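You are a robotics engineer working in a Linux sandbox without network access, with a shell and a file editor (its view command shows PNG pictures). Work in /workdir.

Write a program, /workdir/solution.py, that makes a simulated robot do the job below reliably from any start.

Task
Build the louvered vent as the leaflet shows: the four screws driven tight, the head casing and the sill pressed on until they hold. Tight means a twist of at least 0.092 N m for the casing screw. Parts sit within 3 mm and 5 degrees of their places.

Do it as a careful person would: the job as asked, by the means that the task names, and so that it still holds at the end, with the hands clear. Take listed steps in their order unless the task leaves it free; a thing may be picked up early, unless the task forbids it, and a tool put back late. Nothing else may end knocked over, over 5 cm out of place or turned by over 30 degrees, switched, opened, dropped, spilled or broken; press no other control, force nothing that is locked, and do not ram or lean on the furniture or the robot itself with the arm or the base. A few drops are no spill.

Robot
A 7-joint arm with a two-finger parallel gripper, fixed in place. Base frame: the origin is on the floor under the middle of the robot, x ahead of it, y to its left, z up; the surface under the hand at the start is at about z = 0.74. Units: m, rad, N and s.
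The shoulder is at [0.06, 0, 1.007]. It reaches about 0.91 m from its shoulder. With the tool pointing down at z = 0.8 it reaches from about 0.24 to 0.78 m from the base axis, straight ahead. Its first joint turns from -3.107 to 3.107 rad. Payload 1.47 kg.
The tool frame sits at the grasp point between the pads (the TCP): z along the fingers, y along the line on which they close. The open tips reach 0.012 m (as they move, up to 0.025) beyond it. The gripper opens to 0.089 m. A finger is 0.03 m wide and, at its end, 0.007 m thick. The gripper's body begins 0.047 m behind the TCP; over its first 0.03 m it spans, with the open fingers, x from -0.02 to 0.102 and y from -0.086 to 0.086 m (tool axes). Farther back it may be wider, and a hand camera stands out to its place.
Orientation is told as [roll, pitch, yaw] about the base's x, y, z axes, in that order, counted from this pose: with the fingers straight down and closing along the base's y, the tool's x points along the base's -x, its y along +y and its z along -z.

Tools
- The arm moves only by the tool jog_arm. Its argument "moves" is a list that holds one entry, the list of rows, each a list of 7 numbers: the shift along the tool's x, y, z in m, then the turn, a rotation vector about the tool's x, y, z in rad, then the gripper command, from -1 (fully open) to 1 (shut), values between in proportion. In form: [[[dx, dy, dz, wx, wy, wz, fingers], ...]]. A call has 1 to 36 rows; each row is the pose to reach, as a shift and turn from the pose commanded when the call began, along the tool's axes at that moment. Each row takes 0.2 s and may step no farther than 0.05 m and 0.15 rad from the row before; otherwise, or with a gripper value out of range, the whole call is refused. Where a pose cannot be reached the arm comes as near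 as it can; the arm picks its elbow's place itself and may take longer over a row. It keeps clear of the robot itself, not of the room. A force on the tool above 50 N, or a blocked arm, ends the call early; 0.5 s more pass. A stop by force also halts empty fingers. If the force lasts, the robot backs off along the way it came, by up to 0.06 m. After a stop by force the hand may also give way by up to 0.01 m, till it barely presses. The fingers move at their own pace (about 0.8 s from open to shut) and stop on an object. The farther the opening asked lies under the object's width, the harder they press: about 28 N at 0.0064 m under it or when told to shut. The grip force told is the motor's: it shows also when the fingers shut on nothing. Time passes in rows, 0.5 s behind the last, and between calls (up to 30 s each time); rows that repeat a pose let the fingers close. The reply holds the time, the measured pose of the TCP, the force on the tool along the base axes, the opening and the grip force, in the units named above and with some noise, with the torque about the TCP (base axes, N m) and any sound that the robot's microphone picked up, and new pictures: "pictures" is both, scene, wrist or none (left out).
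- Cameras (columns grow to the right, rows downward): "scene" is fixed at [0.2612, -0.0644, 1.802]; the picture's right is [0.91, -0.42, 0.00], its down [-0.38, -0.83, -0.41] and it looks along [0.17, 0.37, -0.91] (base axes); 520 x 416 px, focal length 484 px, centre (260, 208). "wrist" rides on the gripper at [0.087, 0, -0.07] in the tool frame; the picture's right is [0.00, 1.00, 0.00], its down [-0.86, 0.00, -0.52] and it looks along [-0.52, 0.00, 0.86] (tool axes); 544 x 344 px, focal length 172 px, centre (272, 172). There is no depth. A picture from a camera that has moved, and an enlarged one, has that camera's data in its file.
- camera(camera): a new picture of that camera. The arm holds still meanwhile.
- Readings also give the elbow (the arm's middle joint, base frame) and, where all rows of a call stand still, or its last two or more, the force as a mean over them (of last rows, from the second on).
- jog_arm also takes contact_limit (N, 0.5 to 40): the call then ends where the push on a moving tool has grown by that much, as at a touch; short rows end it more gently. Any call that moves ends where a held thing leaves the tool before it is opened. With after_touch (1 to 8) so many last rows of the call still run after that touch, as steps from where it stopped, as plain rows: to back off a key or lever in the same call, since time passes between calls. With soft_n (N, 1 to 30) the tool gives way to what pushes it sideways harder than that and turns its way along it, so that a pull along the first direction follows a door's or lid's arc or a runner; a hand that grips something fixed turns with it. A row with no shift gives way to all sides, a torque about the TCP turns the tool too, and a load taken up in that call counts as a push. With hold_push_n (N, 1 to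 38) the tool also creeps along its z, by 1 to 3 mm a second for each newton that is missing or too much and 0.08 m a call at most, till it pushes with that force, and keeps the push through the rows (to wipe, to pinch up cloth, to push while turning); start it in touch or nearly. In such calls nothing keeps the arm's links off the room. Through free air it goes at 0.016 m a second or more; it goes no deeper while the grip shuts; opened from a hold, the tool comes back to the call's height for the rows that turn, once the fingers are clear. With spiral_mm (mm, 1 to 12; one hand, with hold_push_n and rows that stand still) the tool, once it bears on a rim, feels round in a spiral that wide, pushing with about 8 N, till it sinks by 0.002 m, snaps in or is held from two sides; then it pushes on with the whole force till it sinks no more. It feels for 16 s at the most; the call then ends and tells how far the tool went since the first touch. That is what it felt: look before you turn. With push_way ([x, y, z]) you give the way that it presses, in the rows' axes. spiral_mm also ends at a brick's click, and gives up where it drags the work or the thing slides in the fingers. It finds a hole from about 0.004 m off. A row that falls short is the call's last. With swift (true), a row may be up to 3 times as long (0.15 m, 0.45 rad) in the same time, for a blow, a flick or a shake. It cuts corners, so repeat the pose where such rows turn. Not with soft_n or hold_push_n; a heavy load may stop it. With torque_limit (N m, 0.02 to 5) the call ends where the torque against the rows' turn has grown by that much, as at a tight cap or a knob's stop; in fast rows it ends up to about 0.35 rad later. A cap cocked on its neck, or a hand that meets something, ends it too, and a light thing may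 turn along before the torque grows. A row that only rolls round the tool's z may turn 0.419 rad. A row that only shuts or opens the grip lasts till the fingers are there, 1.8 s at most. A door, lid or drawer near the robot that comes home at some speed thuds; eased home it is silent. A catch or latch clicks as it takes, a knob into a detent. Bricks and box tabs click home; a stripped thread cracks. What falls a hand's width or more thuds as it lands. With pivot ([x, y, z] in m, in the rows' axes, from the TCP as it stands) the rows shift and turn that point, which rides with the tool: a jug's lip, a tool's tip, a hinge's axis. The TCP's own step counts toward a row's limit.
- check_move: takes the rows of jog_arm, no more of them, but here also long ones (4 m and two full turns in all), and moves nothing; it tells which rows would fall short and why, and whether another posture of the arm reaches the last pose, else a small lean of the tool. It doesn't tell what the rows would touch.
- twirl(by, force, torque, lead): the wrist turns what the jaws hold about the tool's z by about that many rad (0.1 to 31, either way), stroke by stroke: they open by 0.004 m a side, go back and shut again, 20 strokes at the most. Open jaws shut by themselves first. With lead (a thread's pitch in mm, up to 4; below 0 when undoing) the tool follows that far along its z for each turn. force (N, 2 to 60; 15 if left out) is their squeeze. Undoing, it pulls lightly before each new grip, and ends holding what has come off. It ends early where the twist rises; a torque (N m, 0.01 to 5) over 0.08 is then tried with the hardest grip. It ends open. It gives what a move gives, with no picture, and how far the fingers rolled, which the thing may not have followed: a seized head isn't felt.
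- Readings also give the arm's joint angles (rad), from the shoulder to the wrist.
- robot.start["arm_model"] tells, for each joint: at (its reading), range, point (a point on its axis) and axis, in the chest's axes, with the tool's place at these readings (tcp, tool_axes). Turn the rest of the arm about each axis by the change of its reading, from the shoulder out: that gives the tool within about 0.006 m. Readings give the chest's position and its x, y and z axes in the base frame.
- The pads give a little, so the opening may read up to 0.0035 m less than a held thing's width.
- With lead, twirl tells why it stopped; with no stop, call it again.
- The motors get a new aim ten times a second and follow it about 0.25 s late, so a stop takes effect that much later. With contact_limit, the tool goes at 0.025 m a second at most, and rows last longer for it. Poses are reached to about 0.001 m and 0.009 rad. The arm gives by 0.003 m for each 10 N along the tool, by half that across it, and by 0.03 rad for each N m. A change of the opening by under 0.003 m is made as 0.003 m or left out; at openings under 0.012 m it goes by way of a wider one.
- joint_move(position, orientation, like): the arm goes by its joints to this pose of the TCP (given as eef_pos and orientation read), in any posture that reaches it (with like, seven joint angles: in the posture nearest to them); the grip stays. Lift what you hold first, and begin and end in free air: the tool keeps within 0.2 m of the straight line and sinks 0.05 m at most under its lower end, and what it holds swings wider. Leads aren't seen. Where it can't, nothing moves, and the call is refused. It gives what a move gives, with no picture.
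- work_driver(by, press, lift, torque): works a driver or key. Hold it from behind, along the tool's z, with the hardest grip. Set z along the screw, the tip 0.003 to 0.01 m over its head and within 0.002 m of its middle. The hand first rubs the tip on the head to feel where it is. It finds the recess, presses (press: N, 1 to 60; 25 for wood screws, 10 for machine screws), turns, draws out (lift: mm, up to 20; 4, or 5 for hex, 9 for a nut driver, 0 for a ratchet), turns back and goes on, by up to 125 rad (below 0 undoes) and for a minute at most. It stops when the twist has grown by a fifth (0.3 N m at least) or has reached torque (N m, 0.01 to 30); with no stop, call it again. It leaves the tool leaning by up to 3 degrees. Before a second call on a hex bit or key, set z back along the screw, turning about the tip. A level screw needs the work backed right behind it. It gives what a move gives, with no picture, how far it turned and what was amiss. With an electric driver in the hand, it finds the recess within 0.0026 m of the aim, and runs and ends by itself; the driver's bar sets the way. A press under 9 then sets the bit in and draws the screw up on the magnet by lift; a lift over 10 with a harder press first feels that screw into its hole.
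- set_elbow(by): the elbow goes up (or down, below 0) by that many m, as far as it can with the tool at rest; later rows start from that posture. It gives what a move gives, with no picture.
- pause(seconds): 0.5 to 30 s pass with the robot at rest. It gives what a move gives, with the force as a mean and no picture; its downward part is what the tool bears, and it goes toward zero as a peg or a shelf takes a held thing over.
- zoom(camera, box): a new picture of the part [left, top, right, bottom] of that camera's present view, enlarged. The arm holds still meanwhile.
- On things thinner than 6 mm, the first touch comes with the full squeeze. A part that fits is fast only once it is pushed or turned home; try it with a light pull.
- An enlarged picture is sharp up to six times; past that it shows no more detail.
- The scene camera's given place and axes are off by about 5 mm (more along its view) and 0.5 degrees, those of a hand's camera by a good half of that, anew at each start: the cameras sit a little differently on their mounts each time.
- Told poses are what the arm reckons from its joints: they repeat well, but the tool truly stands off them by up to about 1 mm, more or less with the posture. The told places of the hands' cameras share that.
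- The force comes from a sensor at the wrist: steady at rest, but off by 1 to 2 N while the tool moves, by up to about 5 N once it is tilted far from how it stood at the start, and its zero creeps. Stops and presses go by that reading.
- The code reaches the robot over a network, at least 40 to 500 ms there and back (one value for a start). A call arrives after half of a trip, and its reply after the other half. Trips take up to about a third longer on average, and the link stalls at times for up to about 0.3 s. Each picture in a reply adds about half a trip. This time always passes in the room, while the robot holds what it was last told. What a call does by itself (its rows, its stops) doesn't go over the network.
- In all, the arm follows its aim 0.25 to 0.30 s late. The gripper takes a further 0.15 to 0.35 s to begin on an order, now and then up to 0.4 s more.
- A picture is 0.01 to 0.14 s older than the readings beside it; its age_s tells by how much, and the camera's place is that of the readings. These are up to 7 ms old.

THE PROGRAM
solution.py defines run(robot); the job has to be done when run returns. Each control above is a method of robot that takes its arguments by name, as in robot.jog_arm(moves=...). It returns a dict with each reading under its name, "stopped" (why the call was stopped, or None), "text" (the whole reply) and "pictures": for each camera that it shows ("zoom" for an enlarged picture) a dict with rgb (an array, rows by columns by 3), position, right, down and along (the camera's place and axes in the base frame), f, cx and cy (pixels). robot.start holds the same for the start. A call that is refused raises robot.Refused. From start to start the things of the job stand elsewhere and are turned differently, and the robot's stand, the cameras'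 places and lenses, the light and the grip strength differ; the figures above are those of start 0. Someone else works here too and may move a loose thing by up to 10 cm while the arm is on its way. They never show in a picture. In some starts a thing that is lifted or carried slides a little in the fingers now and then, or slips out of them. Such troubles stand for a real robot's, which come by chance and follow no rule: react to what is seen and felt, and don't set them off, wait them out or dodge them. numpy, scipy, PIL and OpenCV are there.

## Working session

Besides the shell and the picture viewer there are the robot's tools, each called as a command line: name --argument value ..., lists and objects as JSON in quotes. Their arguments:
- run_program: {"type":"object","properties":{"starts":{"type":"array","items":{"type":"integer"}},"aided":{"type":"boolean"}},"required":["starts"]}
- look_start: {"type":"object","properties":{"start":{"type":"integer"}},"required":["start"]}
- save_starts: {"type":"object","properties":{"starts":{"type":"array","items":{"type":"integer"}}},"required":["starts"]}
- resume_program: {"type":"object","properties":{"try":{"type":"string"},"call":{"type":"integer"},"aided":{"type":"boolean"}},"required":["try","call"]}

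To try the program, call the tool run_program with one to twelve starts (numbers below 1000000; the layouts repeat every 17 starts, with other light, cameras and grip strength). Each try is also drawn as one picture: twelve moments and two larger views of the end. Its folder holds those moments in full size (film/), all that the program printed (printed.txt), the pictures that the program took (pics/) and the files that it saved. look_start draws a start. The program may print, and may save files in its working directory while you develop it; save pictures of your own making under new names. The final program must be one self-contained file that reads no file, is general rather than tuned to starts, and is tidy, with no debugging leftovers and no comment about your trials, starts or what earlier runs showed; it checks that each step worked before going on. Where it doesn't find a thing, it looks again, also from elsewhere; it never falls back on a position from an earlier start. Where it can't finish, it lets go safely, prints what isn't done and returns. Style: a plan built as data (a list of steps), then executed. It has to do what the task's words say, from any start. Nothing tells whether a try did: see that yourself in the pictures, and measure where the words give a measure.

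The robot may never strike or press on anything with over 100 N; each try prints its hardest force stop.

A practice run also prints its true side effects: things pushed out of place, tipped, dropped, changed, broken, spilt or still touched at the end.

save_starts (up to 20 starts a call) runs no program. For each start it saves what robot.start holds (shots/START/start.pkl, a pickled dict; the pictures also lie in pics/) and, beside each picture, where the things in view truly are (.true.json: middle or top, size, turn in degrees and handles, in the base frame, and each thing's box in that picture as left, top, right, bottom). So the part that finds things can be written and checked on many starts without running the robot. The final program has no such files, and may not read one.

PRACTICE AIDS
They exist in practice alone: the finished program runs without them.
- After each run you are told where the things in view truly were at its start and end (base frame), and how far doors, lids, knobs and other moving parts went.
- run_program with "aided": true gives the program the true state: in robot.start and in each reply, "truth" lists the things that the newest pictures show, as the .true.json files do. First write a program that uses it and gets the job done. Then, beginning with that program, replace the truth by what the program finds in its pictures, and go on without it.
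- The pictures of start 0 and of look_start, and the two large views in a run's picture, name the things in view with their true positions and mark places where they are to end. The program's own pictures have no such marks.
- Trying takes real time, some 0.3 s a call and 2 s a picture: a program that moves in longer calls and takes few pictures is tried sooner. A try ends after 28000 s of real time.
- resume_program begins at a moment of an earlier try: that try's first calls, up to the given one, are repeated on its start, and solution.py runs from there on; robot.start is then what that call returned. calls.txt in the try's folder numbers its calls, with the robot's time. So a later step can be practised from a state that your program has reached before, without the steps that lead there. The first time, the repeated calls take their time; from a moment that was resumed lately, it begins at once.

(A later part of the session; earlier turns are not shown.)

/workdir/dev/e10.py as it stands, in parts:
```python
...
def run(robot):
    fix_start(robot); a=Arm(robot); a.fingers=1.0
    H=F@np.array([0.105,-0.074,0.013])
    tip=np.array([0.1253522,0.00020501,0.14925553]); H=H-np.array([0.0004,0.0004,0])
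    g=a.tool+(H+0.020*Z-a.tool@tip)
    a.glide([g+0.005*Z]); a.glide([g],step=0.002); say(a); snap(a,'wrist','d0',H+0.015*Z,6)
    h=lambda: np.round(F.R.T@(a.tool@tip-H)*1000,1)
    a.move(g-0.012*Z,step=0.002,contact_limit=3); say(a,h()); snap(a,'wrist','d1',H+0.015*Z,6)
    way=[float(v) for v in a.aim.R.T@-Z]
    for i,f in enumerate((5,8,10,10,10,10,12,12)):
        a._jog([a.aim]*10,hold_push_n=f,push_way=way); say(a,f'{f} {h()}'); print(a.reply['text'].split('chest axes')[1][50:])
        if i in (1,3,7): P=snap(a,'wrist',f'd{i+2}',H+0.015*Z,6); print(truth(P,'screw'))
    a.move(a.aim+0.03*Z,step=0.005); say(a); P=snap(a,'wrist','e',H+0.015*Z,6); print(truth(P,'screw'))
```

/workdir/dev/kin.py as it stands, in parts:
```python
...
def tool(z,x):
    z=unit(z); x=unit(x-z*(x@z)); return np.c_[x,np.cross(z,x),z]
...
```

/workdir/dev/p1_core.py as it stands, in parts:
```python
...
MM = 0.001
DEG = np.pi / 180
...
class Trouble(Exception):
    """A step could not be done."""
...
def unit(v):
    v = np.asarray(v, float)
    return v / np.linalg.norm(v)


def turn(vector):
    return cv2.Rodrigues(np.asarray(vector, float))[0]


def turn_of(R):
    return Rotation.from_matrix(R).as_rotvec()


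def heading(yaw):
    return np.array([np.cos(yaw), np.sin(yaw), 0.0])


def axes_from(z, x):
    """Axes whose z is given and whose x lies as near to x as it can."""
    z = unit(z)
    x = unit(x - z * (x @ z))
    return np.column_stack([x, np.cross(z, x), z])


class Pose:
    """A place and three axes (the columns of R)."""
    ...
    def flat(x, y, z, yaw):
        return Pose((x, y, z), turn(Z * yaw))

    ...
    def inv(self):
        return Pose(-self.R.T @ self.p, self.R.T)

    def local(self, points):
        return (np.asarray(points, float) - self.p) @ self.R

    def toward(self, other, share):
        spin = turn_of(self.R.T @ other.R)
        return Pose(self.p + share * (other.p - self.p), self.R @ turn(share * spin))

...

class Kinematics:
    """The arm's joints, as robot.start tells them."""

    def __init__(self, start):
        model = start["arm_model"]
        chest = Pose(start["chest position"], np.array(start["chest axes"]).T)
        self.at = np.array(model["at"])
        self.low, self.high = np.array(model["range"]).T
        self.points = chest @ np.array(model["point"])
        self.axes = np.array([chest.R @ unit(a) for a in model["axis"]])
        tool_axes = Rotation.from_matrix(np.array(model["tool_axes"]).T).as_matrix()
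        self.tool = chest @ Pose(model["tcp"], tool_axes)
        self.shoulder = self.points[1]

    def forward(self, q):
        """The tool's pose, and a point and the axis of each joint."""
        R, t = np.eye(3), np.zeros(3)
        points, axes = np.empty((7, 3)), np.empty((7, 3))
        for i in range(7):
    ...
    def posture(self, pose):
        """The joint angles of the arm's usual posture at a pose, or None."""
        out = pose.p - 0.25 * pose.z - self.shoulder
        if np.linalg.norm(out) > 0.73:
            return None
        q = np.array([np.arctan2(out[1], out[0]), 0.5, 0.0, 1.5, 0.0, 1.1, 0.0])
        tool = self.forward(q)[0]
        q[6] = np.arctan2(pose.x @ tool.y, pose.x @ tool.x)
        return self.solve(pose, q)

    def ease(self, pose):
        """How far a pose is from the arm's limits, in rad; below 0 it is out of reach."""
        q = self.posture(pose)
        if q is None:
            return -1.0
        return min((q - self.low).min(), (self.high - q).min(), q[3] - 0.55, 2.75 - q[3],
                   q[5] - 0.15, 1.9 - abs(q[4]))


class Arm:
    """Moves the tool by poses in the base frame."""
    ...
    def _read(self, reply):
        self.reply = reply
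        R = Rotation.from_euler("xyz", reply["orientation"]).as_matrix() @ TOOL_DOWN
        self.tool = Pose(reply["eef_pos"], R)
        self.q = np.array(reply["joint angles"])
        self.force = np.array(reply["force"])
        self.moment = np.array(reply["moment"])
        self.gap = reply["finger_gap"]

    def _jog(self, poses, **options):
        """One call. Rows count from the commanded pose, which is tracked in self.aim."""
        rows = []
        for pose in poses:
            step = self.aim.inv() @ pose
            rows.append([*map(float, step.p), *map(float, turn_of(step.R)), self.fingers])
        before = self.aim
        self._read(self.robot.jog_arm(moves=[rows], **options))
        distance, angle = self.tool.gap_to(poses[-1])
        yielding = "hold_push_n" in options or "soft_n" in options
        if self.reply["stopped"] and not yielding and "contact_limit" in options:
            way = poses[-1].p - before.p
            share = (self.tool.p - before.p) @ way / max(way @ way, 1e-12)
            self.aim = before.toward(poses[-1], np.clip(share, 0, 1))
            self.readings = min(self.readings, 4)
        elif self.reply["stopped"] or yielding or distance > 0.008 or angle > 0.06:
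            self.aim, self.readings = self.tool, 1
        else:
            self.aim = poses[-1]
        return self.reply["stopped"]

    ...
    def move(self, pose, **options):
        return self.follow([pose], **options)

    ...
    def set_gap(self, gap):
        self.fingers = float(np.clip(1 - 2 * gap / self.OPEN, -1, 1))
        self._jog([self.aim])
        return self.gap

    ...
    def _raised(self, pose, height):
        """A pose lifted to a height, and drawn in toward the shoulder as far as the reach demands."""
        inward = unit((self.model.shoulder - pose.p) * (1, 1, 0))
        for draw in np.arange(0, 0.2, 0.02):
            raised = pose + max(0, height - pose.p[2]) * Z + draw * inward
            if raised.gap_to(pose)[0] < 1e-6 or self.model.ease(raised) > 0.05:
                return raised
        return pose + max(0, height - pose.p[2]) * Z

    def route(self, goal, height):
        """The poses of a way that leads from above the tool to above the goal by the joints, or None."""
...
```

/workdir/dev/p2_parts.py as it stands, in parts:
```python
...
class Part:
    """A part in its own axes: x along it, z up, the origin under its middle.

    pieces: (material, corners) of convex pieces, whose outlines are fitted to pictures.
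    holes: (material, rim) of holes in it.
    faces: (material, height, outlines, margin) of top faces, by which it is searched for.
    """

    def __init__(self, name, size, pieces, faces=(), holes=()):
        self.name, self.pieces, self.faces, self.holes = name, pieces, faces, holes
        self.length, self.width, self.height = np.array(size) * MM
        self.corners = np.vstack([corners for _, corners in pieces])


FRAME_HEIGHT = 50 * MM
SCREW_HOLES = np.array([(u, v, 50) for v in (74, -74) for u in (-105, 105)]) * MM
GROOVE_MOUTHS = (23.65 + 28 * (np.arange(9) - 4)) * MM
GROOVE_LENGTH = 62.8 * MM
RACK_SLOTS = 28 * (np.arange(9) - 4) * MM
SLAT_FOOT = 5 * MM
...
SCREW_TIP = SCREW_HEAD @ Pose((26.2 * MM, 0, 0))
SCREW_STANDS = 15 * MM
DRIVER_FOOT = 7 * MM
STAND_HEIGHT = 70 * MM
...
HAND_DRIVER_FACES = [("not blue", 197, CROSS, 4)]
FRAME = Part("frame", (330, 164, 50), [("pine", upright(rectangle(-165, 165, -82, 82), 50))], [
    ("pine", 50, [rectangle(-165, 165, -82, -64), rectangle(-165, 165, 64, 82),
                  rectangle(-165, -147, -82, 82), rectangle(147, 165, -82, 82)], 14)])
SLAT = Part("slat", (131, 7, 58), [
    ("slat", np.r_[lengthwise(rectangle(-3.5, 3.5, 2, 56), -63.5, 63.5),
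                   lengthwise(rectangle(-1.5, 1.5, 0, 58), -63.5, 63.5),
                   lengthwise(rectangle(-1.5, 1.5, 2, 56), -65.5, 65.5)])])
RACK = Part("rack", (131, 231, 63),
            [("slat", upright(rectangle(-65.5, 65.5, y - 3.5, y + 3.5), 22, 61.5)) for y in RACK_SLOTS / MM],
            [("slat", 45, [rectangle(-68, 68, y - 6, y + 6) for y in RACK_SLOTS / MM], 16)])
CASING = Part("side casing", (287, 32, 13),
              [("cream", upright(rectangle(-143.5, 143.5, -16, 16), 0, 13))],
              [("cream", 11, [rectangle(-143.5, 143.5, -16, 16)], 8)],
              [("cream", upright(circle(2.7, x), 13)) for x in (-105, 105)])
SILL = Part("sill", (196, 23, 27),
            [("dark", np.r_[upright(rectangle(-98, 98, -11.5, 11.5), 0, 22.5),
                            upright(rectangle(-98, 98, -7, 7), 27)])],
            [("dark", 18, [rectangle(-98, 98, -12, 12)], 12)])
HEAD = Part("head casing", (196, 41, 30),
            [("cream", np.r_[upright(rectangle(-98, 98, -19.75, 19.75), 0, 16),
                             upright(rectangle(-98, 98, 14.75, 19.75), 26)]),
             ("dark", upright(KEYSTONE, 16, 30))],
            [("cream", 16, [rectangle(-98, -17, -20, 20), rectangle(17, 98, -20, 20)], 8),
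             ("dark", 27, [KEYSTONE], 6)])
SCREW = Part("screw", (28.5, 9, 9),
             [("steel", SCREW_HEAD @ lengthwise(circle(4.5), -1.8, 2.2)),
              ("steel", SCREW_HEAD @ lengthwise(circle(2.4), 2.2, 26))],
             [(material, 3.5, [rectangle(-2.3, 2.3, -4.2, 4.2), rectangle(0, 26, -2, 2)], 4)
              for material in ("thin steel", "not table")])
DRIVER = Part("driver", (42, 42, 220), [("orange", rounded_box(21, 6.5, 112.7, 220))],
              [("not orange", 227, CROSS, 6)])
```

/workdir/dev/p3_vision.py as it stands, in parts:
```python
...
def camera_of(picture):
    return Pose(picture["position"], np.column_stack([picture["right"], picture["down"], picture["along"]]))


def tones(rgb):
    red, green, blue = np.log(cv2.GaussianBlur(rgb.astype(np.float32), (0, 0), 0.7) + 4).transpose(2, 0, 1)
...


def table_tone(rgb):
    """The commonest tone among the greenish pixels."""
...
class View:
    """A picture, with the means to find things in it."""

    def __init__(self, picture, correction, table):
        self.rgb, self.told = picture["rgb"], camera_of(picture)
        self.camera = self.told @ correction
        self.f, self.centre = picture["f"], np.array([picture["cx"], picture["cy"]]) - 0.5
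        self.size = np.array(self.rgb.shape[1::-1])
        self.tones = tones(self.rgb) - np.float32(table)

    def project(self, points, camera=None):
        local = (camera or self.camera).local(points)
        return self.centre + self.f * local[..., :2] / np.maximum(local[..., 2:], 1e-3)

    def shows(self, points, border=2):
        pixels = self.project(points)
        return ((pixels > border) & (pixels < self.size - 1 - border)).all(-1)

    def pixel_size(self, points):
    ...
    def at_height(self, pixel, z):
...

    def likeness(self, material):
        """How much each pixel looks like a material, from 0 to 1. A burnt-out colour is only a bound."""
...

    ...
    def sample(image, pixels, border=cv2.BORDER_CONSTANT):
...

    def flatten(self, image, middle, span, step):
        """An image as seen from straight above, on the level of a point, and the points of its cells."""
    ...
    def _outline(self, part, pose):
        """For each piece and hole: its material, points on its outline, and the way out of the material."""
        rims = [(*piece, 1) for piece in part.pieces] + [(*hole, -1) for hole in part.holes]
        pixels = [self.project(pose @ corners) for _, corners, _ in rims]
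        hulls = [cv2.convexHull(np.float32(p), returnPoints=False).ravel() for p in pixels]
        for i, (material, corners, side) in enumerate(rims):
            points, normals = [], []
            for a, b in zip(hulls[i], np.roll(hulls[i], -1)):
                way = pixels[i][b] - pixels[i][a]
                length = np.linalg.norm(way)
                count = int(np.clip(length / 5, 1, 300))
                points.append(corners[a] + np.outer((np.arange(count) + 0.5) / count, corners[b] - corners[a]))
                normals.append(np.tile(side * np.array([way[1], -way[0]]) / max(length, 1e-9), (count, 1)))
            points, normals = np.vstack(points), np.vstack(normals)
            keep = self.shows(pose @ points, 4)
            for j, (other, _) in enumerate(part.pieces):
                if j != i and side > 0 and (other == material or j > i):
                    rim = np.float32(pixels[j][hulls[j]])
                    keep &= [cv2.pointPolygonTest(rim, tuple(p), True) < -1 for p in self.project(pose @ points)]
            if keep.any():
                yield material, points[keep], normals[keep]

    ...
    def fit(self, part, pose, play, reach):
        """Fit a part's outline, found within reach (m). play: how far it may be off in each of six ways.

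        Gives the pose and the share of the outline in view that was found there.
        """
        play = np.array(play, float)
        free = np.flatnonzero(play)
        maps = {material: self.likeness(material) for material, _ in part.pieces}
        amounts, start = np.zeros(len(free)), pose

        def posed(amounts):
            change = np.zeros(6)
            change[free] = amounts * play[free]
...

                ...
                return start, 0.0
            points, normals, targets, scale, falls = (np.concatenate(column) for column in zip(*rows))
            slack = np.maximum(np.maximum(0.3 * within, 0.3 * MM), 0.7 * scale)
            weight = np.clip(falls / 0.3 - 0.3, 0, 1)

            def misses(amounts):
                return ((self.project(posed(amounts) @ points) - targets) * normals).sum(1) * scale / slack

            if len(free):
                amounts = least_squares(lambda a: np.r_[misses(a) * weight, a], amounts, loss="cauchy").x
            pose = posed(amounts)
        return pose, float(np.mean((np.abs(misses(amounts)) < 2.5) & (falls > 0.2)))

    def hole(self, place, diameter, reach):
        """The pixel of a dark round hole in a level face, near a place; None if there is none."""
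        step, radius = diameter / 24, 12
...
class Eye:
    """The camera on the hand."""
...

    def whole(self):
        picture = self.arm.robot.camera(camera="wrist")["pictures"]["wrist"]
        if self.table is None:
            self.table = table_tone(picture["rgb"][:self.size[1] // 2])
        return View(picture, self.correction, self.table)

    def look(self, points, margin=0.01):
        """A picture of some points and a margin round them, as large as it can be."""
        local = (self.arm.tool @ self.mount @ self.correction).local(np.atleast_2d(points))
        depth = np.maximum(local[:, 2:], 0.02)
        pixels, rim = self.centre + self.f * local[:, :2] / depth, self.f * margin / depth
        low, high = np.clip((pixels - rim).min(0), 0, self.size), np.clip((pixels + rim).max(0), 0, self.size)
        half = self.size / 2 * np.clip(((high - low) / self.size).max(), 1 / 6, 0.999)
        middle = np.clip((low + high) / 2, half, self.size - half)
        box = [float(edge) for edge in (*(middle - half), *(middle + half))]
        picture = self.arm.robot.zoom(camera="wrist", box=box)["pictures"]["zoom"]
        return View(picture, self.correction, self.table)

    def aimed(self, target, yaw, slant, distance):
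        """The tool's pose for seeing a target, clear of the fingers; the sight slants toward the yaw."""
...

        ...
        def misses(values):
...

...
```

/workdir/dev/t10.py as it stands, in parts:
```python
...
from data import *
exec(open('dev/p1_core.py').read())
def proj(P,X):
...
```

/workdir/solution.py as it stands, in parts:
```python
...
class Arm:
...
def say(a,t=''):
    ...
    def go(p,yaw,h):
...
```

```bash
cd /workdir && python3 - <<'E'
import re
p='dev/p1_core.py'; s=open(p).read()
s=s.replace('''    def ease(self, pose):
        """How far a pose is from the arm's limits, in rad; below 0 it is out of reach."""
        q = self.posture(pose)
        if q is None:''','''    def ease(self, q):
        """How far a posture is from the arm's limits, in rad; below 0 it is out of reach."""
        if q is None:''')
s=s.replace("self.model.ease(raised) > 0.05","self.model.ease(self.model.posture(raised)) > 0.05")
s=s.replace('''        self.shoulder = self.points[1]
''','''        self.shoulder = self.points[1]

    def outward(self, point):
        """The yaw of the way from the shoulder to a point."""
        return np.arctan2(point[1] - self.shoulder[1], point[0] - self.shoulder[0])
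''')
s=s.replace('''        out = pose.p - 0.25 * pose.z - self.shoulder
        if np.linalg.norm(out) > 0.73:
            return None
        q = np.array([np.arctan2(out[1], out[0]), 0.5, 0.0, 1.5, 0.0, 1.1, 0.0])''','''        wrist = pose.p - 0.25 * pose.z
        if np.linalg.norm(wrist - self.shoulder) > 0.73:
            return None
        q = np.array([self.outward(wrist), 0.5, 0.0, 1.5, 0.0, 1.1, 0.0])''')
s+='''

def finger_reach(gap):
    """How far the fingertips reach beyond the TCP."""
    return (25 - 13 * (gap / Arm.OPEN) ** 2.5) * MM


def hand_blocks(gap):
    """The corners of the two fingers and of the palm, in the tool's axes."""
    finger = np.array([(x * MM, gap / 2 + y * MM, finger_reach(gap) - back * MM)
                       for x in (-16, 16) for y, back in ((0, 0), (8, 0), (0, 60), (22, 60))])
    palm = np.array([(x, y, z) for x in (-28, 30) for y in (-75, 75) for z in (-45, -90)]) * MM
    return finger, finger * (1, -1, 1), palm


def hand_spheres(gap):
    """The hand as spheres in the tool's axes: rows of x, y, z and radius."""
    inner, tip, knuckle = gap / MM / 2, finger_reach(gap) / MM, 48 + 26 * gap / Arm.OPEN
    half = [(x, inner + 3.5, tip - back, 3.5) for x in (-12.5, -6, 0, 6, 12.5) for back in (3.5, 14, 26)]
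    half += [(0, inner + 7, tip - back, 7.5) for back in (24, 34)]
    half += [(x, y, z, radius) for x in (-7, 7) for y, z, radius in (
        (inner + 8, tip - 48, 9), ((inner + 8 + knuckle) / 2, -36, 11), (knuckle, -45, 12), (knuckle, -62, 12))]
    half += [(x, y, z, 14) for x in (-14, 16) for y in (12, 38) for z in (-59, -80)]
    half += [(-42, 8, -94, 14), (-42, 8, -121, 14), (0, 13, -110, 40), (0, 13, -145, 40), (0, 0, -190, 50),
             (0, 0, -247, 65), (55, 0, -100, 18), (91, 0, -84, 23), (91, 0, -102, 23)]
    return np.r_[half, np.array(half) * (1, -1, 1, 1)] * MM


def grasp(point, yaw, lean, width, edge=0.0, roll=0.0):
    """The tool's pose that has the fingertips at a point: their middle, or a place along their edge.

    The camera points toward the yaw; a lean above 0 raises it, about the line on which the jaws close.
    """
    R = turn(heading(yaw) * roll) @ axes_from(-Z, heading(yaw)) @ turn(Y * lean)
    return Pose(np.asarray(point) + 3 * MM * Z - R @ (edge, 0, finger_reach(width) - 3 * MM), R)
'''
open(p,'w').write(s)

p='dev/p3_vision.py'; s=open(p).read()
s=s.replace("def __init__(self, picture, correction, table):","def __init__(self, picture, correction, table, hand=()):")
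s=s.replace('''        self.tones = tones(self.rgb) - np.float32(table)
''','''        self.tones = tones(self.rgb) - np.float32(table)
        self.open = np.zeros(self.rgb.shape[:2], np.float32)
        self.open[4:-4, 4:-4] = 1
        for corners in hand:
            cv2.fillConvexPoly(self.open, cv2.convexHull(np.int32(self.project(corners))), 0)
''')
s=s.replace('''    def shows(self, points, border=2):
        pixels = self.project(points)
        return ((pixels > border) & (pixels < self.size - 1 - border)).all(-1)
''','''    def shows(self, points):
        """Which of the points lie in the picture, and not behind the hand."""
        return self.sample(self.open, self.project(np.atleast_2d(points))[None])[0] > 0.9
''')
s=s.replace("self.shows(pose @ points, 4)","self.shows(pose @ points)")
s=s.replace("        self.size = np.array(self.rgb.shape[1::-1])\n        self.tones","        self.tones")
s=s.replace('''        Gives the pose and the share of the outline in view that was found there.
''','''        Gives the pose, and the share that was found of the outline that tells the least certain way.
''')
s=s.replace('''            if len(free):
                amounts = least_squares(lambda a: np.r_[misses(a) * weight, a], amounts, loss="cauchy").x
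            pose = posed(amounts)
        return pose, float(np.mean((np.abs(misses(amounts)) < 2.5) & (falls > 0.2)))
''','''            amounts = least_squares(lambda a: np.r_[misses(a) * weight, a], amounts, loss="cauchy").x
            pose = posed(amounts)
        found = (np.abs(misses(amounts)) < 2.5) & (falls > 0.2)
        telling = [((misses(amounts + 0.01 * way) - misses(amounts)) / 0.01) ** 2 for way in np.eye(len(free))]
        return pose, min(np.mean(found), *(say @ found / (say.sum() + 1) for say in telling))
''')
s=s.replace('''            self.table = table_tone(picture["rgb"][:self.size[1] // 2])
        return View(picture, self.correction, self.table)
''','''            self.table = table_tone(picture["rgb"][:self.size[1] // 2])
        return self._view(picture)
''')
s=s.replace('''        picture = self.arm.robot.zoom(camera="wrist", box=box)["pictures"]["zoom"]
        return View(picture, self.correction, self.table)
''','''        return self._view(self.arm.robot.zoom(camera="wrist", box=box)["pictures"]["zoom"])
''')
s=s.replace('''    def whole(self):''','''    def _view(self, picture):
        hand = [self.arm.tool @ corners for corners in hand_blocks(self.arm.gap)]
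        return View(picture, self.correction, self.table, hand)

    def whole(self):''')
open(p,'w').write(s)

p='dev/p2_parts.py'; s=open(p).read()
s=s.replace('''        self.corners = np.vstack([corners for _, corners in pieces])
''','''        self.corners = np.vstack([corners for _, corners in pieces])
        low, high = self.corners.min(0), self.corners.max(0)
        low[2] = min(low[2], 0)
        ticks = [np.linspace(a, b, 2 + int((b - a) / 0.025)) for a, b in zip(low, high)]
        self.bulk = np.stack(np.meshgrid(*ticks), -1).reshape(-1, 3)
''')
open(p,'w').write(s)
E
cat > dev/p4_room.py <<'E'


# ---------------------------------------------------------------- the hand in the room

TABLE = 0.74
LITTER = 31
FLAT = (20 * MM, 20 * MM, 0, 0, 0, 0.3)


class Ground:
    """What lies on the table round a point, from a picture taken above it. A part there is left out."""

    SPAN = 0.16

    def __init__(self, view, middle, part=None, pose=None):
        self.middle = middle + 3 * MM * Z
        table = view.flatten(view.likeness("table"), self.middle, self.SPAN, MM)[0]
        free = np.uint8(cv2.medianBlur(table, 3) > 0.2)
        self.table = cv2.morphologyEx(free, cv2.MORPH_OPEN, np.ones((5, 5), np.uint8))
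        if self.table.any():
            cv2.fillConvexPoly(self.table, cv2.convexHull(cv2.findNonZero(self.table)), 1)
            free |= 1 - cv2.erode(self.table, np.ones((5, 5), np.uint8))
        for _, corners in part.pieces if part else ():
            shadow = np.array([view.at_height(pixel, self.middle[2]) for pixel in view.project(pose @ corners)])
            hull = cv2.convexHull(np.int32(self._cells(shadow) + 0.5))
            cv2.fillConvexPoly(free, hull, 1)
            cv2.polylines(free, [hull], True, 1, thickness=4)
        self.distance = cv2.distanceTransform(free, cv2.DIST_L2, 5) * MM

    def _cells(self, points):
        return (points - self.middle)[:, :2] / MM + int(self.SPAN / MM)

    def bears(self, points):
        return View.sample(self.table, self._cells(points)[None]).all()

    def clearance(self, points, radii):
        beside = View.sample(self.distance, self._cells(points)[None])[0]
        above = np.maximum(0, points[:, 2] - self.middle[2] + (3 - LITTER) * MM)
        return (np.hypot(beside, above) - radii).min()


class Room:
    """The table and the things on it, as boxes."""

    def __init__(self):
        self.boxes = {}
        self.put("robot", Pose(), -100, 110, -100, 100, 0, 1080)
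        self.put("table", Pose(TABLE * Z), -2000, 2000, -2000, 2000, -500, LITTER)
        self.put("unseen", Pose(TABLE * Z), -2000, 2000, -2000, 2000, -500, 270)

    def put(self, name, pose, *limits):
        low, high = np.reshape(limits, (3, 2)).T * MM
        self.boxes[name] = (pose @ Pose((low + high) / 2), (high - low) / 2)

    def clearance(self, points, radii=0, skip=()):
        least = np.inf
        for name, (pose, half) in self.boxes.items():
            if name not in skip:
                out = np.abs(pose.local(np.atleast_2d(points))) - half
                apart = np.linalg.norm(np.maximum(out, 0), axis=1) + np.minimum(out.max(1), 0)
                least = min(least, (apart - radii).min())
        return least


def best_of(options, merit):
    """From (cost, option) pairs, the option with the most merit for its cost; None if none has any."""
    best, most = None, -np.inf
    for cost, option in sorted(options, key=lambda pair: pair[0]):
        if 1 - cost <= most:
            break
        worth = merit(option)
        if worth > 0 and worth - cost > most:
            best, most = option, worth - cost
    return best


class Worker:
    """Moves, looks, takes and lets go. hold is the pose of the held part in the tool's axes."""

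    def __init__(self, robot):
        self.arm = Arm(robot)
        self.eye = Eye(self.arm)
        self.room = Room()
        self.table = TABLE
        self.part = self.hold = self.grip_gap = None

    def on_table(self, point):
        return np.r_[point[:2], self.table]

    def _spheres(self, pose, q, gap):
        joints = self.arm.model.forward(q)[1]
        hand, forearm = hand_spheres(gap), np.linspace(joints[3], joints[5], 7)
        load = self.hold @ self.part.bulk if self.part else np.empty((0, 3))
        return (np.r_[pose @ hand[:, :3], forearm, pose @ load],
                np.r_[hand[:, 3], np.full(len(forearm), 0.06), np.zeros(len(load))])

    def clearance(self, pose):
        q = self.arm.model.posture(pose)
        return -1.0 if q is None else self.room.clearance(*self._spheres(pose, q, self.arm.gap))

    def merit(self, pose, gap=None, skip=(), ground=None):
        """1 for a pose that is easy to reach and well clear of things, 0 or less for one that won't do."""
        q = self.arm.model.posture(pose)
        ease = self.arm.model.ease(q)
        if ease <= 0:
            return -1.0
        points, radii = self._spheres(pose, q, gap or self.arm.gap)
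        merit = min(1.0, ease / 0.35, self.room.clearance(points, radii, skip) / 0.01)
        return min(merit, ground.clearance(points, radii) / (3 * MM)) if ground else merit

    def choose(self, options, what, merit=None):
        choice = best_of(options, merit or self.merit)
        if choice is None:
            raise Trouble(f"no way to {what}")
        return choice

    def glide(self, *poses, **options):
        try:
            self.arm.glide(poses, **options)
        finally:
            self.check_hold()

    def travel(self, goal):
        """Go to a pose through free air, as low as is safe."""
        start = self.arm.aim
        ends = self.clearance(start), self.clearance(goal)
        need = np.clip(min(ends) - 2 * MM, 3 * MM, 15 * MM)
        for rise in (0, 0.1, 0.14, 0.18, 0.24, 0.3, 0.36, 0.44):
            way = self.arm.route(goal, self.table + rise)
            if way is None or any(self.clearance(pose) < need for pose in way):
                continue
            legs = (start.toward(way[0], 0.5), goal.toward(way[-1], 0.5))
            if all(self.clearance(leg) > min(need, end - MM) for leg, end in zip(legs, ends)):
                return self.glide(*way, goal)
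        raise Trouble("no free way for the arm")

    def look_down(self, target, distance, yaw=None, slant=0.0):
        """Bring the camera over a target, as near as can be to the way asked."""
        yaw = self.arm.model.outward(target) if yaw is None else yaw
        options = [(abs(swing) / 3 + abs(tip) + 2 * more, self.eye.aimed(target, yaw + swing, slant + tip, distance + more))
                   for swing in (0, 0.4, -0.4, 0.8, -0.8, 1.4, -1.4) for tip in (0, 0.15, -0.15, 0.3, 0.5)
                   for more in (0, 0.06, 0.12)]
        self.travel(self.choose(options, "look there"))

    def feel(self, goal, limit=4, step=0.045):
        """Move till the hand meets something. Tells how far short of the goal it ended."""
        way = unit(goal.p - self.arm.aim.p)
        self.arm.move(goal, step=step, contact_limit=limit)
        self.check_hold()
        return (goal.p - self.arm.tool.p) @ way

    def shut_on(self, part, hold, least, most):
        """Shut the fingers, and tell whether they hold something as wide as the part."""
        before = self.arm.gap
        if least < self.arm.set_gap(0) < most:
            self.part, self.hold, self.grip_gap = part, hold, self.arm.gap
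            return True
        self.arm.set_gap(before)
        return False

    def check_hold(self):
        if self.part and self.arm.gap < min(0.4 * self.grip_gap, self.grip_gap - 2 * MM):
            lost, self.part = self.part, None
            raise Trouble(f"the {lost.name} slipped out of the fingers")

    def refit(self, reach=6 * MM):
        """See how the held part sits in the fingers now. Tells whether it was made out."""
        pose = self.arm.tool @ self.hold
        view = self.eye.look(pose @ self.part.corners, reach)
        pose, share = view.fit(self.part, pose, (4 * MM, 0.3 * MM, 2 * MM, 0, 0.05, 0), reach)
        if share > 0.5:
            self.hold = self.arm.tool.inv() @ pose
        return share > 0.5

    def let_go(self, gap):
        self.part = None
        self.arm.set_gap(gap)

    def rise(self, height):
        self.glide(self.arm.aim + height * Z)
E
cat > dev/p5_job.py <<'E'


# ---------------------------------------------------------------- the job

# Where to look for loose parts, in the frame's axes; the nearest to a part's usual side comes first.
STATIONS = np.array([(0, -190, 0), (300, -150, 0), (380, 30, 0), (-330, -100, 0)]) * MM
# For each loose part: the search's step and least score, and the picture's half width.
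SEARCH = {CASING: (3 * MM, 0.35, 0.27), SILL: (3 * MM, 0.35, 0.22), HEAD: (3 * MM, 0.35, 0.22),
          SCREW: (MM, 0.24, 0.125)}
DOWN_GROOVE = unit((-1, 0, -1))
SCREW_LEAN = 55 * DEG
CORNER = 13 * MM


class Job(Worker):
    def __init__(self, robot):
        super().__init__(robot)
        self.tries = 0
        self.frame = self.rack = self.driver = None
        self.sightings = []
        self.leads = {part: [] for part in SEARCH}
        self.holes, self.heads = {}, {}

    # ---- getting to know the place

    def find_frame(self):
        scene = camera_of(self.arm.robot.start["pictures"]["scene"])
        model = self.arm.model
        yaw = model.outward(scene.p + scene.z * (TABLE - scene.p[2]) / scene.z[2])
        yaw += (0, 0.35, -0.35, 0.8, -0.8)[self.tries % 5]
        spot = self.on_table(model.shoulder) + 0.48 * heading(yaw)
        self.look_down(spot, 0.455, yaw, 8 * DEG)
        score, frame = self.eye.whole().search(FRAME.faces, spot, 0.5, 4 * MM)[0]
        if score < 0.3:
            raise Trouble("the frame is not in view")
        if frame.y @ (frame.p - model.shoulder) < 0:
            frame = frame @ Pose(R=turn(Z * np.pi))
        self.frame, self.sightings = frame, []
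        self.look_down(frame @ (FRAME_HEIGHT * Z), 0.38)
        if self.sight_holes(14 * MM) < 3:
            raise Trouble("what looked like the frame has no screw holes")
        self.settle_frame()

    def sight_holes(self, reach):
        """Note where the frame's screw holes show from here. Tells how many did."""
        count = len(self.sightings)
        for hole in SCREW_HOLES:
            view = self.eye.look(self.frame @ hole)
            pixel = view.hole(self.frame @ hole, 4.2 * MM, reach) if view.shows(self.frame @ hole) else None
            if pixel is not None:
                self.sightings.append((view, hole, pixel))
        return len(self.sightings) - count

    def settle_frame(self):
        self.frame, miss = self.eye.calibrate(self.sightings, self.frame)
        self.table = self.frame.p[2]
        self.room.put("frame", self.frame, -165, 165, -90, 90, 0, 63)
        self.room.put("leaflet", self.frame @ Pose((0, 98 * MM, 0), turn(-26.8 * DEG * X)), -400, 190, 0, 60, 0, 300)
        self.room.put("leaflet's foot", self.frame, -400, 190, 98, 500, 0, 10)
        return miss

    def find_driver(self):
        """Find the electric driver by the cross on its top, and the stand by the hand driver beside it."""
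        spots = [self.frame @ (u * MM, v * MM, 0) for u, v in ((280, 100), (300, -50), (430, 100), (150, 150))]
        for spot in ([self.on_table(self.driver.p)] if self.driver else []) + spots:
            for _ in range(2):
                self.look_down(spot + 0.227 * Z, 0.26, slant=20 * DEG)
                view = self.eye.look(spot + 0.227 * Z, 0.14)
                score, pose = view.search(DRIVER.faces, spot, 0.14, MM)[0]
                if score < 0.2:
                    break
                pose, share = self.eye.look((pose + DRIVER_FOOT * Z) @ DRIVER.corners).fit(
                    DRIVER, pose + DRIVER_FOOT * Z, (5 * MM, 5 * MM, MM, 0.02, 0.02, 0.2), 4 * MM)
                if share > 0.6:
                    self.driver = pose
                    return self.place_stand(view)
                spot = self.on_table(pose.p)
        raise Trouble("the electric driver was not found")

    def place_stand(self, view):
        foot = self.on_table(self.driver.p)
        score, other = view.search(HAND_DRIVER_FACES, foot, 0.1, MM)[0]
        beside = other.p - foot
        if score > 0.3 and 0.06 < np.linalg.norm(beside) < 0.11:
            stand = Pose(foot, axes_from(Z, beside))
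            self.room.put("stand", stand, -55, 139, -35, 35, 0, 70)
            self.room.put("hand driver", other, -18, 18, -18, 18, 0, 198)
        else:
            self.room.put("stand", Pose(foot, self.frame.R), -55, 139, -90, 90, 0, 70)
            self.room.put("hand driver", Pose(foot, self.frame.R), 45, 100, -70, 70, 0, 198)
        self.room.put("driver", self.driver, -22, 22, -22, 22, 60, 221)
        self.room.boxes.pop("unseen", None)

    def calibrate(self):
        """Learn how the camera truly sits from the frame's screw holes, seen from several sides."""
        middle = self.frame @ (FRAME_HEIGHT * Z)
        yaw = self.arm.model.outward(middle)
        for swing, slant, distance in ((80, -10, 0.27), (40, 25, 0.3), (0, 0, 0.22), (-40, 25, 0.3), (-80, -10, 0.27)):
            self.look_down(middle, distance, yaw + swing * DEG, slant * DEG)
            self.sight_holes(10 * MM)
            miss = self.settle_frame()
        if len(self.sightings) < 12 or miss > 0.5 * MM:
            raise Trouble("the frame's holes could not be measured")

    def find_rack(self):
        for station in np.roll(STATIONS, 1 - self.tries, 0)[:2]:
            spot = self.frame @ station
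            self.look_down(spot, 0.42)
            score, pose = self.eye.look(spot, 0.26).search(RACK.faces, spot, 0.2, 3 * MM)[0]
            if score < 0.25:
                continue
            self.look_down(pose.p + 0.06 * Z, 0.3)
            view = self.eye.look(pose @ RACK.corners, 0.03)
            pose = view.search(RACK.faces, pose.p, 0.16, 2 * MM)[0][1]
            pose, share = view.fit(RACK, pose, FLAT, 6 * MM)
            if share > 0.3:
                self.rack = pose
                self.room.put("rack", pose, -80, 80, -135, 135, 0, 64)
                return
        raise Trouble("the rack of slats was not found")

    # ---- loose parts

    def sight(self, part, spot, count):
        """Likely poses of a part on the free table round a spot, from where the camera is."""
        step, least, span = SEARCH[part]
        found = self.eye.look(spot, span).search(part.faces, spot, span, step, count, max(part.width, 0.02))
        return [pose for score, pose in found if score > least and self.room.clearance(pose.p + 3 * MM * Z, skip=["table"]) > 0]

    def spots_for(self, part):
        """Places where a part was seen: earlier, and then in a survey of the table."""
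        leads = self.leads[part]
        while leads:
            yield leads.pop(0)
        for station in STATIONS if part is CASING else np.roll(STATIONS, -1, 0):
            spot = self.frame @ station
            self.look_down(spot, 0.45)
            tiles = [(u, v, 0) for u in (-0.11, 0.11) for v in (-0.06, 0.1)] if part is SCREW else [(0, 0, 0)]
            for tile in tiles:
                for pose in self.sight(part, spot + self.frame.R @ tile, 4 if part is SCREW else 2):
                    if all(np.linalg.norm(pose.p - lead) > 0.02 for lead in leads):
                        leads.append(pose.p)
            while leads:
                yield leads.pop(0)

    def find(self, part):
        """The pose of a loose part, and what lies round it."""
        for spot in self.spots_for(part):
            self.look_down(spot, 0.33)
            for pose in sorted(self.sight(part, spot, 3), key=lambda pose: np.linalg.norm(pose.p - spot) > 0.03):
                pose, share = self.eye.look(pose @ part.corners).fit(part, pose, FLAT, 4 * MM)
                if share > 0.5:
                    return pose, Ground(self.eye.look(pose.p, Ground.SPAN), pose.p, part, pose)
        raise Trouble(f"no {part.name} was found")

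    def approach(self, part, pose, grip, gap):
        """Hover over a grip and look once more. Gives the part's pose and the grip as they are now."""
        self.leads[part].insert(0, self.on_table(pose.p))
        self.arm.set_gap(gap)
        self.travel(grip + 0.045 * Z)
        now, share = self.eye.look(pose @ part.corners).fit(part, pose, FLAT, 3 * MM)
        if share < 0.4:
            raise Trouble(f"the {part.name} is no longer where it was")
        return now, now @ pose.inv() @ grip

    def take_bar(self, part, depth, offsets):
        """Take a casing or the sill across its width, the fingertips a depth above its foot."""
        pose, ground = self.find(part)
        gaps = ((0, part.width + 0.016), (0.15, part.width + 0.008))
        options = [(cost + rank * 0.1 + abs(lean), (grasp(pose @ (side * offset * MM, 0, depth + abs(lean) * CORNER), pose.yaw + (side < 0) * np.pi, lean, part.width), gap))
                   for side in (1, -1) for rank, offset in enumerate(offsets) for cost, gap in gaps for lean in (0, 0.3)]
        grip, gap = self.choose(options, f"take the {part.name}", lambda option: self.merit(*option, ["table"], ground))
        pose, grip = self.approach(part, pose, grip, gap)
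        self.glide(grip + 0.035 * Z)
        if self.feel(grip) > 3 * MM or not self.shut_on(part, self.arm.tool.inv() @ pose, part.width - 4 * MM, part.width + 3 * MM):
            self.rise(0.05)
            raise Trouble(f"the fingers missed the {part.name}")
        self.hold.p[1] = 0
        self.leads[part].pop(0)
        self.rise(0.06)

    def seat(self, places):
        """Lower the held part onto its pegs, in one of the poses that are right for it, and let go."""
        part = self.part
        options = [(abs(roll) * 4, place @ Pose(R=turn(X * roll)))
                   for place in places for roll in np.array([0, 3, -3, 5, -5, 8, -8]) * DEG]
        place = self.choose(options, f"set down the {part.name}",
                            lambda pose: self.merit(pose @ self.hold.inv(), part.width + 0.012, ["frame"]))
        self.travel(place @ self.hold.inv() + 0.035 * Z)
        self.refit()
        for du, dv in ((0, 0), (1.5, 0), (-1.5, 0), (0, 1.5), (0, -1.5), (3, 0), (-3, 0)):
            goal = place @ self.hold.inv() + self.frame.R @ (du * MM, dv * MM, 0)
            self.glide(goal + 11 * MM * Z)
            short = self.feel(goal - 2 * MM * Z, step=2 * MM) - 2 * MM
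            while short > 2.5 * MM and self.arm.force[2] < 8:
                self.arm.move(self.arm.aim - 1.5 * MM * Z)
                short = self.arm.tool.p[2] - goal.p[2]
            if short <= 2.5 * MM:
                self.let_go(part.width + 0.012)
                return self.rise(0.045)
            self.rise(6 * MM)
        self.rise(0.03)
        raise Trouble(f"the {part.name} does not go onto its pegs")

    # ---- slats

    def slat_pose(self, groove, depth):
        """The pose of a slat whose lower edge is a depth into a groove."""
        mouth = Pose((GROOVE_MOUTHS[groove], 0, FRAME_HEIGHT), axes_from(-DOWN_GROOVE, Y))
        return self.frame @ (mouth + depth * DOWN_GROOVE)

    def take_slat(self, slot, groove):
        def merit(option):
            pose, grip = option
            hold = grip.inv() @ pose
            return min(self.merit(grip, 0.018, ["rack"]),
                       *(self.merit(self.slat_pose(groove, depth) @ hold.inv(), 0.014, ["frame"]) for depth in (-0.025, 0.028)))

        poses = [self.rack @ Pose.flat(0, RACK_SLOTS[slot], SLAT_FOOT, yaw) for yaw in (0, np.pi)]
        options = [(abs(lean - 20) / 100, (pose, grasp(pose @ (45 * MM * Z), pose.yaw, lean * DEG, SLAT.width)))
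                   for pose in poses for lean in (20, 10, 30, 0, 40)]
        pose, grip = self.choose(options, "take a slat", merit)
        self.arm.set_gap(0.018)
        self.travel(grip + 0.04 * Z)
        self.glide(grip + 0.022 * Z)
        if self.feel(grip) > 4 * MM or not self.shut_on(SLAT, self.arm.tool.inv() @ pose, 4.5 * MM, 9 * MM):
            self.rise(0.04)
            raise Trouble("the fingers missed the slat")
        self.hold.p[1] = 0
        self.rise(0.075)

    def fit_slat(self, groove):
        if self.part is not SLAT:
            self.take_slat(groove, groove)
        depth = 0.028 if groove < 8 else 0.022
        self.travel(self.slat_pose(groove, -0.025) @ self.hold.inv())
        self.refit()
        for along, across in ((0, 0), (0, 1.5), (0, -1.5), (2, 0), (-2, 0), (4, 0), (-4, 0)):
            shifted = Pose((along * MM, across * MM, 0)) @ self.hold.inv()
            self.glide(self.slat_pose(groove, -8 * MM) @ shifted)
            if self.feel(self.slat_pose(groove, depth) @ shifted) < depth - 15 * MM:
                break
        else:
            self.glide(self.slat_pose(groove, -0.025) @ shifted)
            raise Trouble("the slat does not go into its grooves")
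        self.let_go(13.5 * MM)
        self.glide(self.slat_pose(groove, -0.02) @ shifted)
        self.eye.look(self.slat_pose(groove, GROOVE_LENGTH) @ SLAT.corners)

    # ---- casings

    def fit_casing(self, v):
        if self.part is not CASING:
            self.take_bar(CASING, MM, (15, 25, 5, 40))
        self.seat([self.frame @ Pose.flat(0, v * MM, FRAME_HEIGHT, yaw) for yaw in (0, np.pi)])

    def check_casing(self, v):
        """Measure a casing's two screw holes, which have to lie over the frame's."""
        for screw in np.flatnonzero(SCREW_HOLES[:, 1] * v > 0):
            place = self.frame @ (SCREW_HOLES[screw] + CASING.height * Z)
            self.look_down(place, 0.2, slant=0.2 * self.tries)
            view = self.eye.look(place)
            pixel = view.hole(place, 5.4 * MM, 3 * MM)
            if pixel is None or np.linalg.norm(view.at_height(pixel, place[2]) - place) > 2 * MM:
                raise Trouble("the casing's hole is not over the frame's")
            self.holes[screw] = view.at_height(pixel, place[2])

    # ---- screws

    @staticmethod
    def screw_grip(pose):
        """The grip on a screw's head that leaves its shank free."""
        return grasp(pose.p, pose.yaw, SCREW_LEAN, SCREW.width, -CORNER)

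    def pinch_screw(self, pose, grip, gap, least):
        pose, grip = self.approach(SCREW, pose, grip, gap)
        self.glide(grip + 8 * MM * Z)
        short = self.feel(grip - 3 * MM * Z, 2, 2 * MM) - 3 * MM
        touch = self.arm.tool
        self.arm.move(self.arm.aim + MM * Z)
        hold = self.arm.tool.inv() @ (pose + (touch.p[2] - grip.p[2]) * Z)
        if short > 3.5 * MM or not self.shut_on(SCREW, hold, least, 11 * MM):
            self.rise(0.04)
            raise Trouble("the fingers missed the screw")
        self.hold.p[1] = 0
        self.leads[SCREW].pop(0)
        self.rise(0.05)

    def take_screw(self):
        """Take a screw by its head; one that lies awkwardly is first laid down where there is room."""
        for _ in range(3):
            pose, ground = self.find(SCREW)
            merit = lambda option: self.merit(*option, ["table"], ground)
            direct = best_of([(0, (self.screw_grip(pose), 0.02)), (0.2, (self.screw_grip(pose), 0.015))], merit)
            if direct and merit(direct) > 0.3:
                return self.pinch_screw(pose, *direct, 6.5 * MM)
            options = []
            for skew in np.array([0, 20, -20, 40, -40]) * DEG:
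                for yaw in (pose.yaw + skew, pose.yaw + skew + np.pi):
                    for lean in np.array([0, 20, -20, 40, 55]) * DEG:
                        for edge in [-CORNER * np.sign(lean)] if lean else [0, -0.01, 0.01]:
                            for gap in (0.02, 0.014):
                                grip = grasp(pose.p, yaw, lean, SCREW.width, edge)
                                cost = 0.6 * abs(skew) + 0.2 * abs(lean) + 5 * abs(edge) + 20 * (0.02 - gap)
                                options.append((cost, (grip, gap + 0.04 * abs(np.sin(skew)) * np.cos(lean) ** 2)))
            self.pinch_screw(pose, *self.choose(options, "take the screw", merit), 3 * MM)
            self.lay_down()
        raise Trouble("the screw does not come to lie where it can be taken")

    def lay_down(self):
        """Lay the held part on a free stretch of the table in front of the frame."""
        part, middle = self.part, self.frame @ STATIONS[0]
        self.look_down(middle, 0.36)
        ground = Ground(self.eye.look(middle, Ground.SPAN), middle)
        gap = self.grip_gap + 0.01

        def merit(pose):
            room = ground.clearance(pose @ part.bulk, 0) / (0.04 if part is SCREW else 0.01)
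            if room < 0.3 or not ground.bears(pose @ (part.bulk * (1.5 if part is SCREW else 1))):
                return -1.0
            later = self.merit(self.screw_grip(pose), 0.02, ["table"], ground) if part is SCREW else 1.0
            return min(room, later, self.merit(pose @ self.hold.inv(), gap, ["table"], ground))

        options = [(np.hypot(u, v), self.frame @ Pose.flat(*(STATIONS[0] + (u, v, 0)), yaw))
                   for u in (0, 0.05, -0.05, 0.1, -0.1) for v in (0.01, -0.02, 0.04) for yaw in np.arange(8) * np.pi / 4]
        pose = self.choose(options, f"lay down the {part.name}", merit)
        goal = pose @ self.hold.inv()
        self.travel(goal + 0.045 * Z)
        self.glide(goal + 0.012 * Z)
        self.feel(goal - 2 * MM * Z, 2.5, 2 * MM)
        self.let_go(gap)
        self.rise(0.045)
        if part in self.leads:
            self.leads[part].insert(0, pose.p)

    def stand_screw(self, screw):
        if self.part is not SCREW:
            self.take_screw()
        hole = self.holes[screw]

        def tool_for(upright):
            return upright @ (self.hold @ SCREW_TIP).inv()

        options = [(abs(swing) / 10, Pose(hole, axes_from(heading(self.arm.model.outward(hole) + swing), -Z)))
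                   for swing in np.arange(-6, 6) * np.pi / 6]
        upright = self.choose(options, "stand the screw", lambda pose: self.merit(tool_for(pose), 0.02, ["frame"]))
        self.travel(tool_for(upright) + 0.025 * Z)
        self.refit(3 * MM)
        grid = sorted(((a, b) for a in range(-3, 4) for b in range(-1, 2)), key=lambda ab: np.hypot(ab[0], 1.7 * ab[1]))
        for along, across in grid:
            goal = tool_for(upright) + 1.2 * MM * (along * upright.z + across * upright.y)
            self.glide(goal + 4 * MM * Z)
            if self.feel(goal - 7 * MM * Z, 2.5, MM) < 3 * MM:
                break
            self.glide(self.arm.aim + (goal.p[2] + 4 * MM - self.arm.aim.p[2]) * Z)
        else:
            self.rise(0.03)
            self.lay_down()
            raise Trouble("the screw does not go into its hole")
        self.let_go(0.02)
        self.glide(self.arm.aim - 0.04 * self.arm.aim.z)
        self.room.put(f"screw {screw}", Pose(hole), -5, 5, -5, 5, 0, 16)
        self.look_down(hole + SCREW_STANDS * Z, 0.2)
        self.eye.look(hole + SCREW_STANDS * Z)
        self.heads[screw] = hole

    def take_driver(self):
        self.find_driver()
        options = [(abs(skew) * 2 + abs(lean + 40) / 60, grasp(self.driver @ (0.195 * Z), self.driver.yaw + side * np.pi / 2 + skew, lean * DEG, DRIVER.width, 0))
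                   for side in range(4) for skew in np.array([0, 5, -5, 10, -10]) * DEG for lean in (-40, -50, -30)]
        options = [(cost, Pose(self.driver @ (0.195 * Z), grip.R)) for cost, grip in options]
        grip = self.choose(options, "take the driver", lambda grip: min(self.merit(grip + rise * Z, 0.07, ["driver"]) for rise in (0, 0.09)))
        self.arm.set_gap(0.07)
        self.travel(grip - 0.08 * grip.z)
        pose, share = self.eye.look(self.driver @ DRIVER.corners).fit(DRIVER, self.driver, (3 * MM, 3 * MM, MM, 0.02, 0.02, 0.1), 4 * MM)
        if share < 0.5:
            raise Trouble("the driver is no longer where it was")
        grip, self.driver = grip + (pose.p - self.driver.p) * (1, 1, 0), pose
        hold = grip.inv() @ Pose(pose.p, axes_from(Z, grip.x))
        if self.feel(grip) > 4 * MM or not self.shut_on(DRIVER, hold, 38 * MM, 46 * MM):
            self.glide(grip - 0.08 * grip.z)
            raise Trouble("the fingers missed the driver")
        del self.room.boxes["driver"]
        self.glide(self.arm.aim + 0.09 * Z, step=0.01)

    def hover_driver(self, point, skip):
        """Bring the held driver upright over a point. Gives the driver's pose with its tip at the point."""
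        yaw = (self.arm.aim @ self.hold).yaw
        options = [(abs(swing) / 10, Pose.flat(*point, yaw + swing)) for swing in np.arange(-12, 12) * np.pi / 12]
        pose = self.choose(options, "bring the driver there", lambda pose: self.merit(pose @ self.hold.inv(), skip=skip))
        self.travel(pose @ self.hold.inv() + 0.035 * Z)
        self.refit()
        return pose

    def drive_screw(self, screw):
        if self.part is not DRIVER:
            self.take_driver()
        pose = self.hover_driver(self.heads[screw], ["frame", f"screw {screw}"])
        goal = pose @ self.hold.inv()
        self.glide(goal + 0.022 * Z, step=0.01)
        self.eye.look(pose.p + 0.015 * Z)
        height = self.feel(goal + 8 * MM * Z, 3, 2 * MM) + 8 * MM
        twist = self.arm.moment[2]
        clicked = False
        for push in (8, 10, 10, 10, 10, 12, 12):
            self.arm.move(self.arm.aim, hold=9, hold_push_n=push, push_way=[float(v) for v in self.arm.aim.R.T @ -Z])
            clicked = self.arm.heard("click")
            if clicked:
                break
        depth = self.arm.tool.p[2] - goal.p[2]
        tip = self.arm.aim @ self.hold.p
        self.arm.move(self.arm.aim + 3 * MM * Z)
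        for _ in range(10):
            if abs(self.arm.moment[2] - twist) < 0.06:
                break
            self.arm.move(Pose(tip) @ Pose(R=turn(Z * 0.015)) @ Pose(-tip) @ self.arm.aim)
        self.glide(self.arm.aim + 0.03 * Z, step=0.005)
        print("drive", height, depth, clicked)
        if not clicked or depth > 3 * MM:
            raise Trouble("the screw is not tight")
        del self.room.boxes[f"screw {screw}"]

    def return_driver(self):
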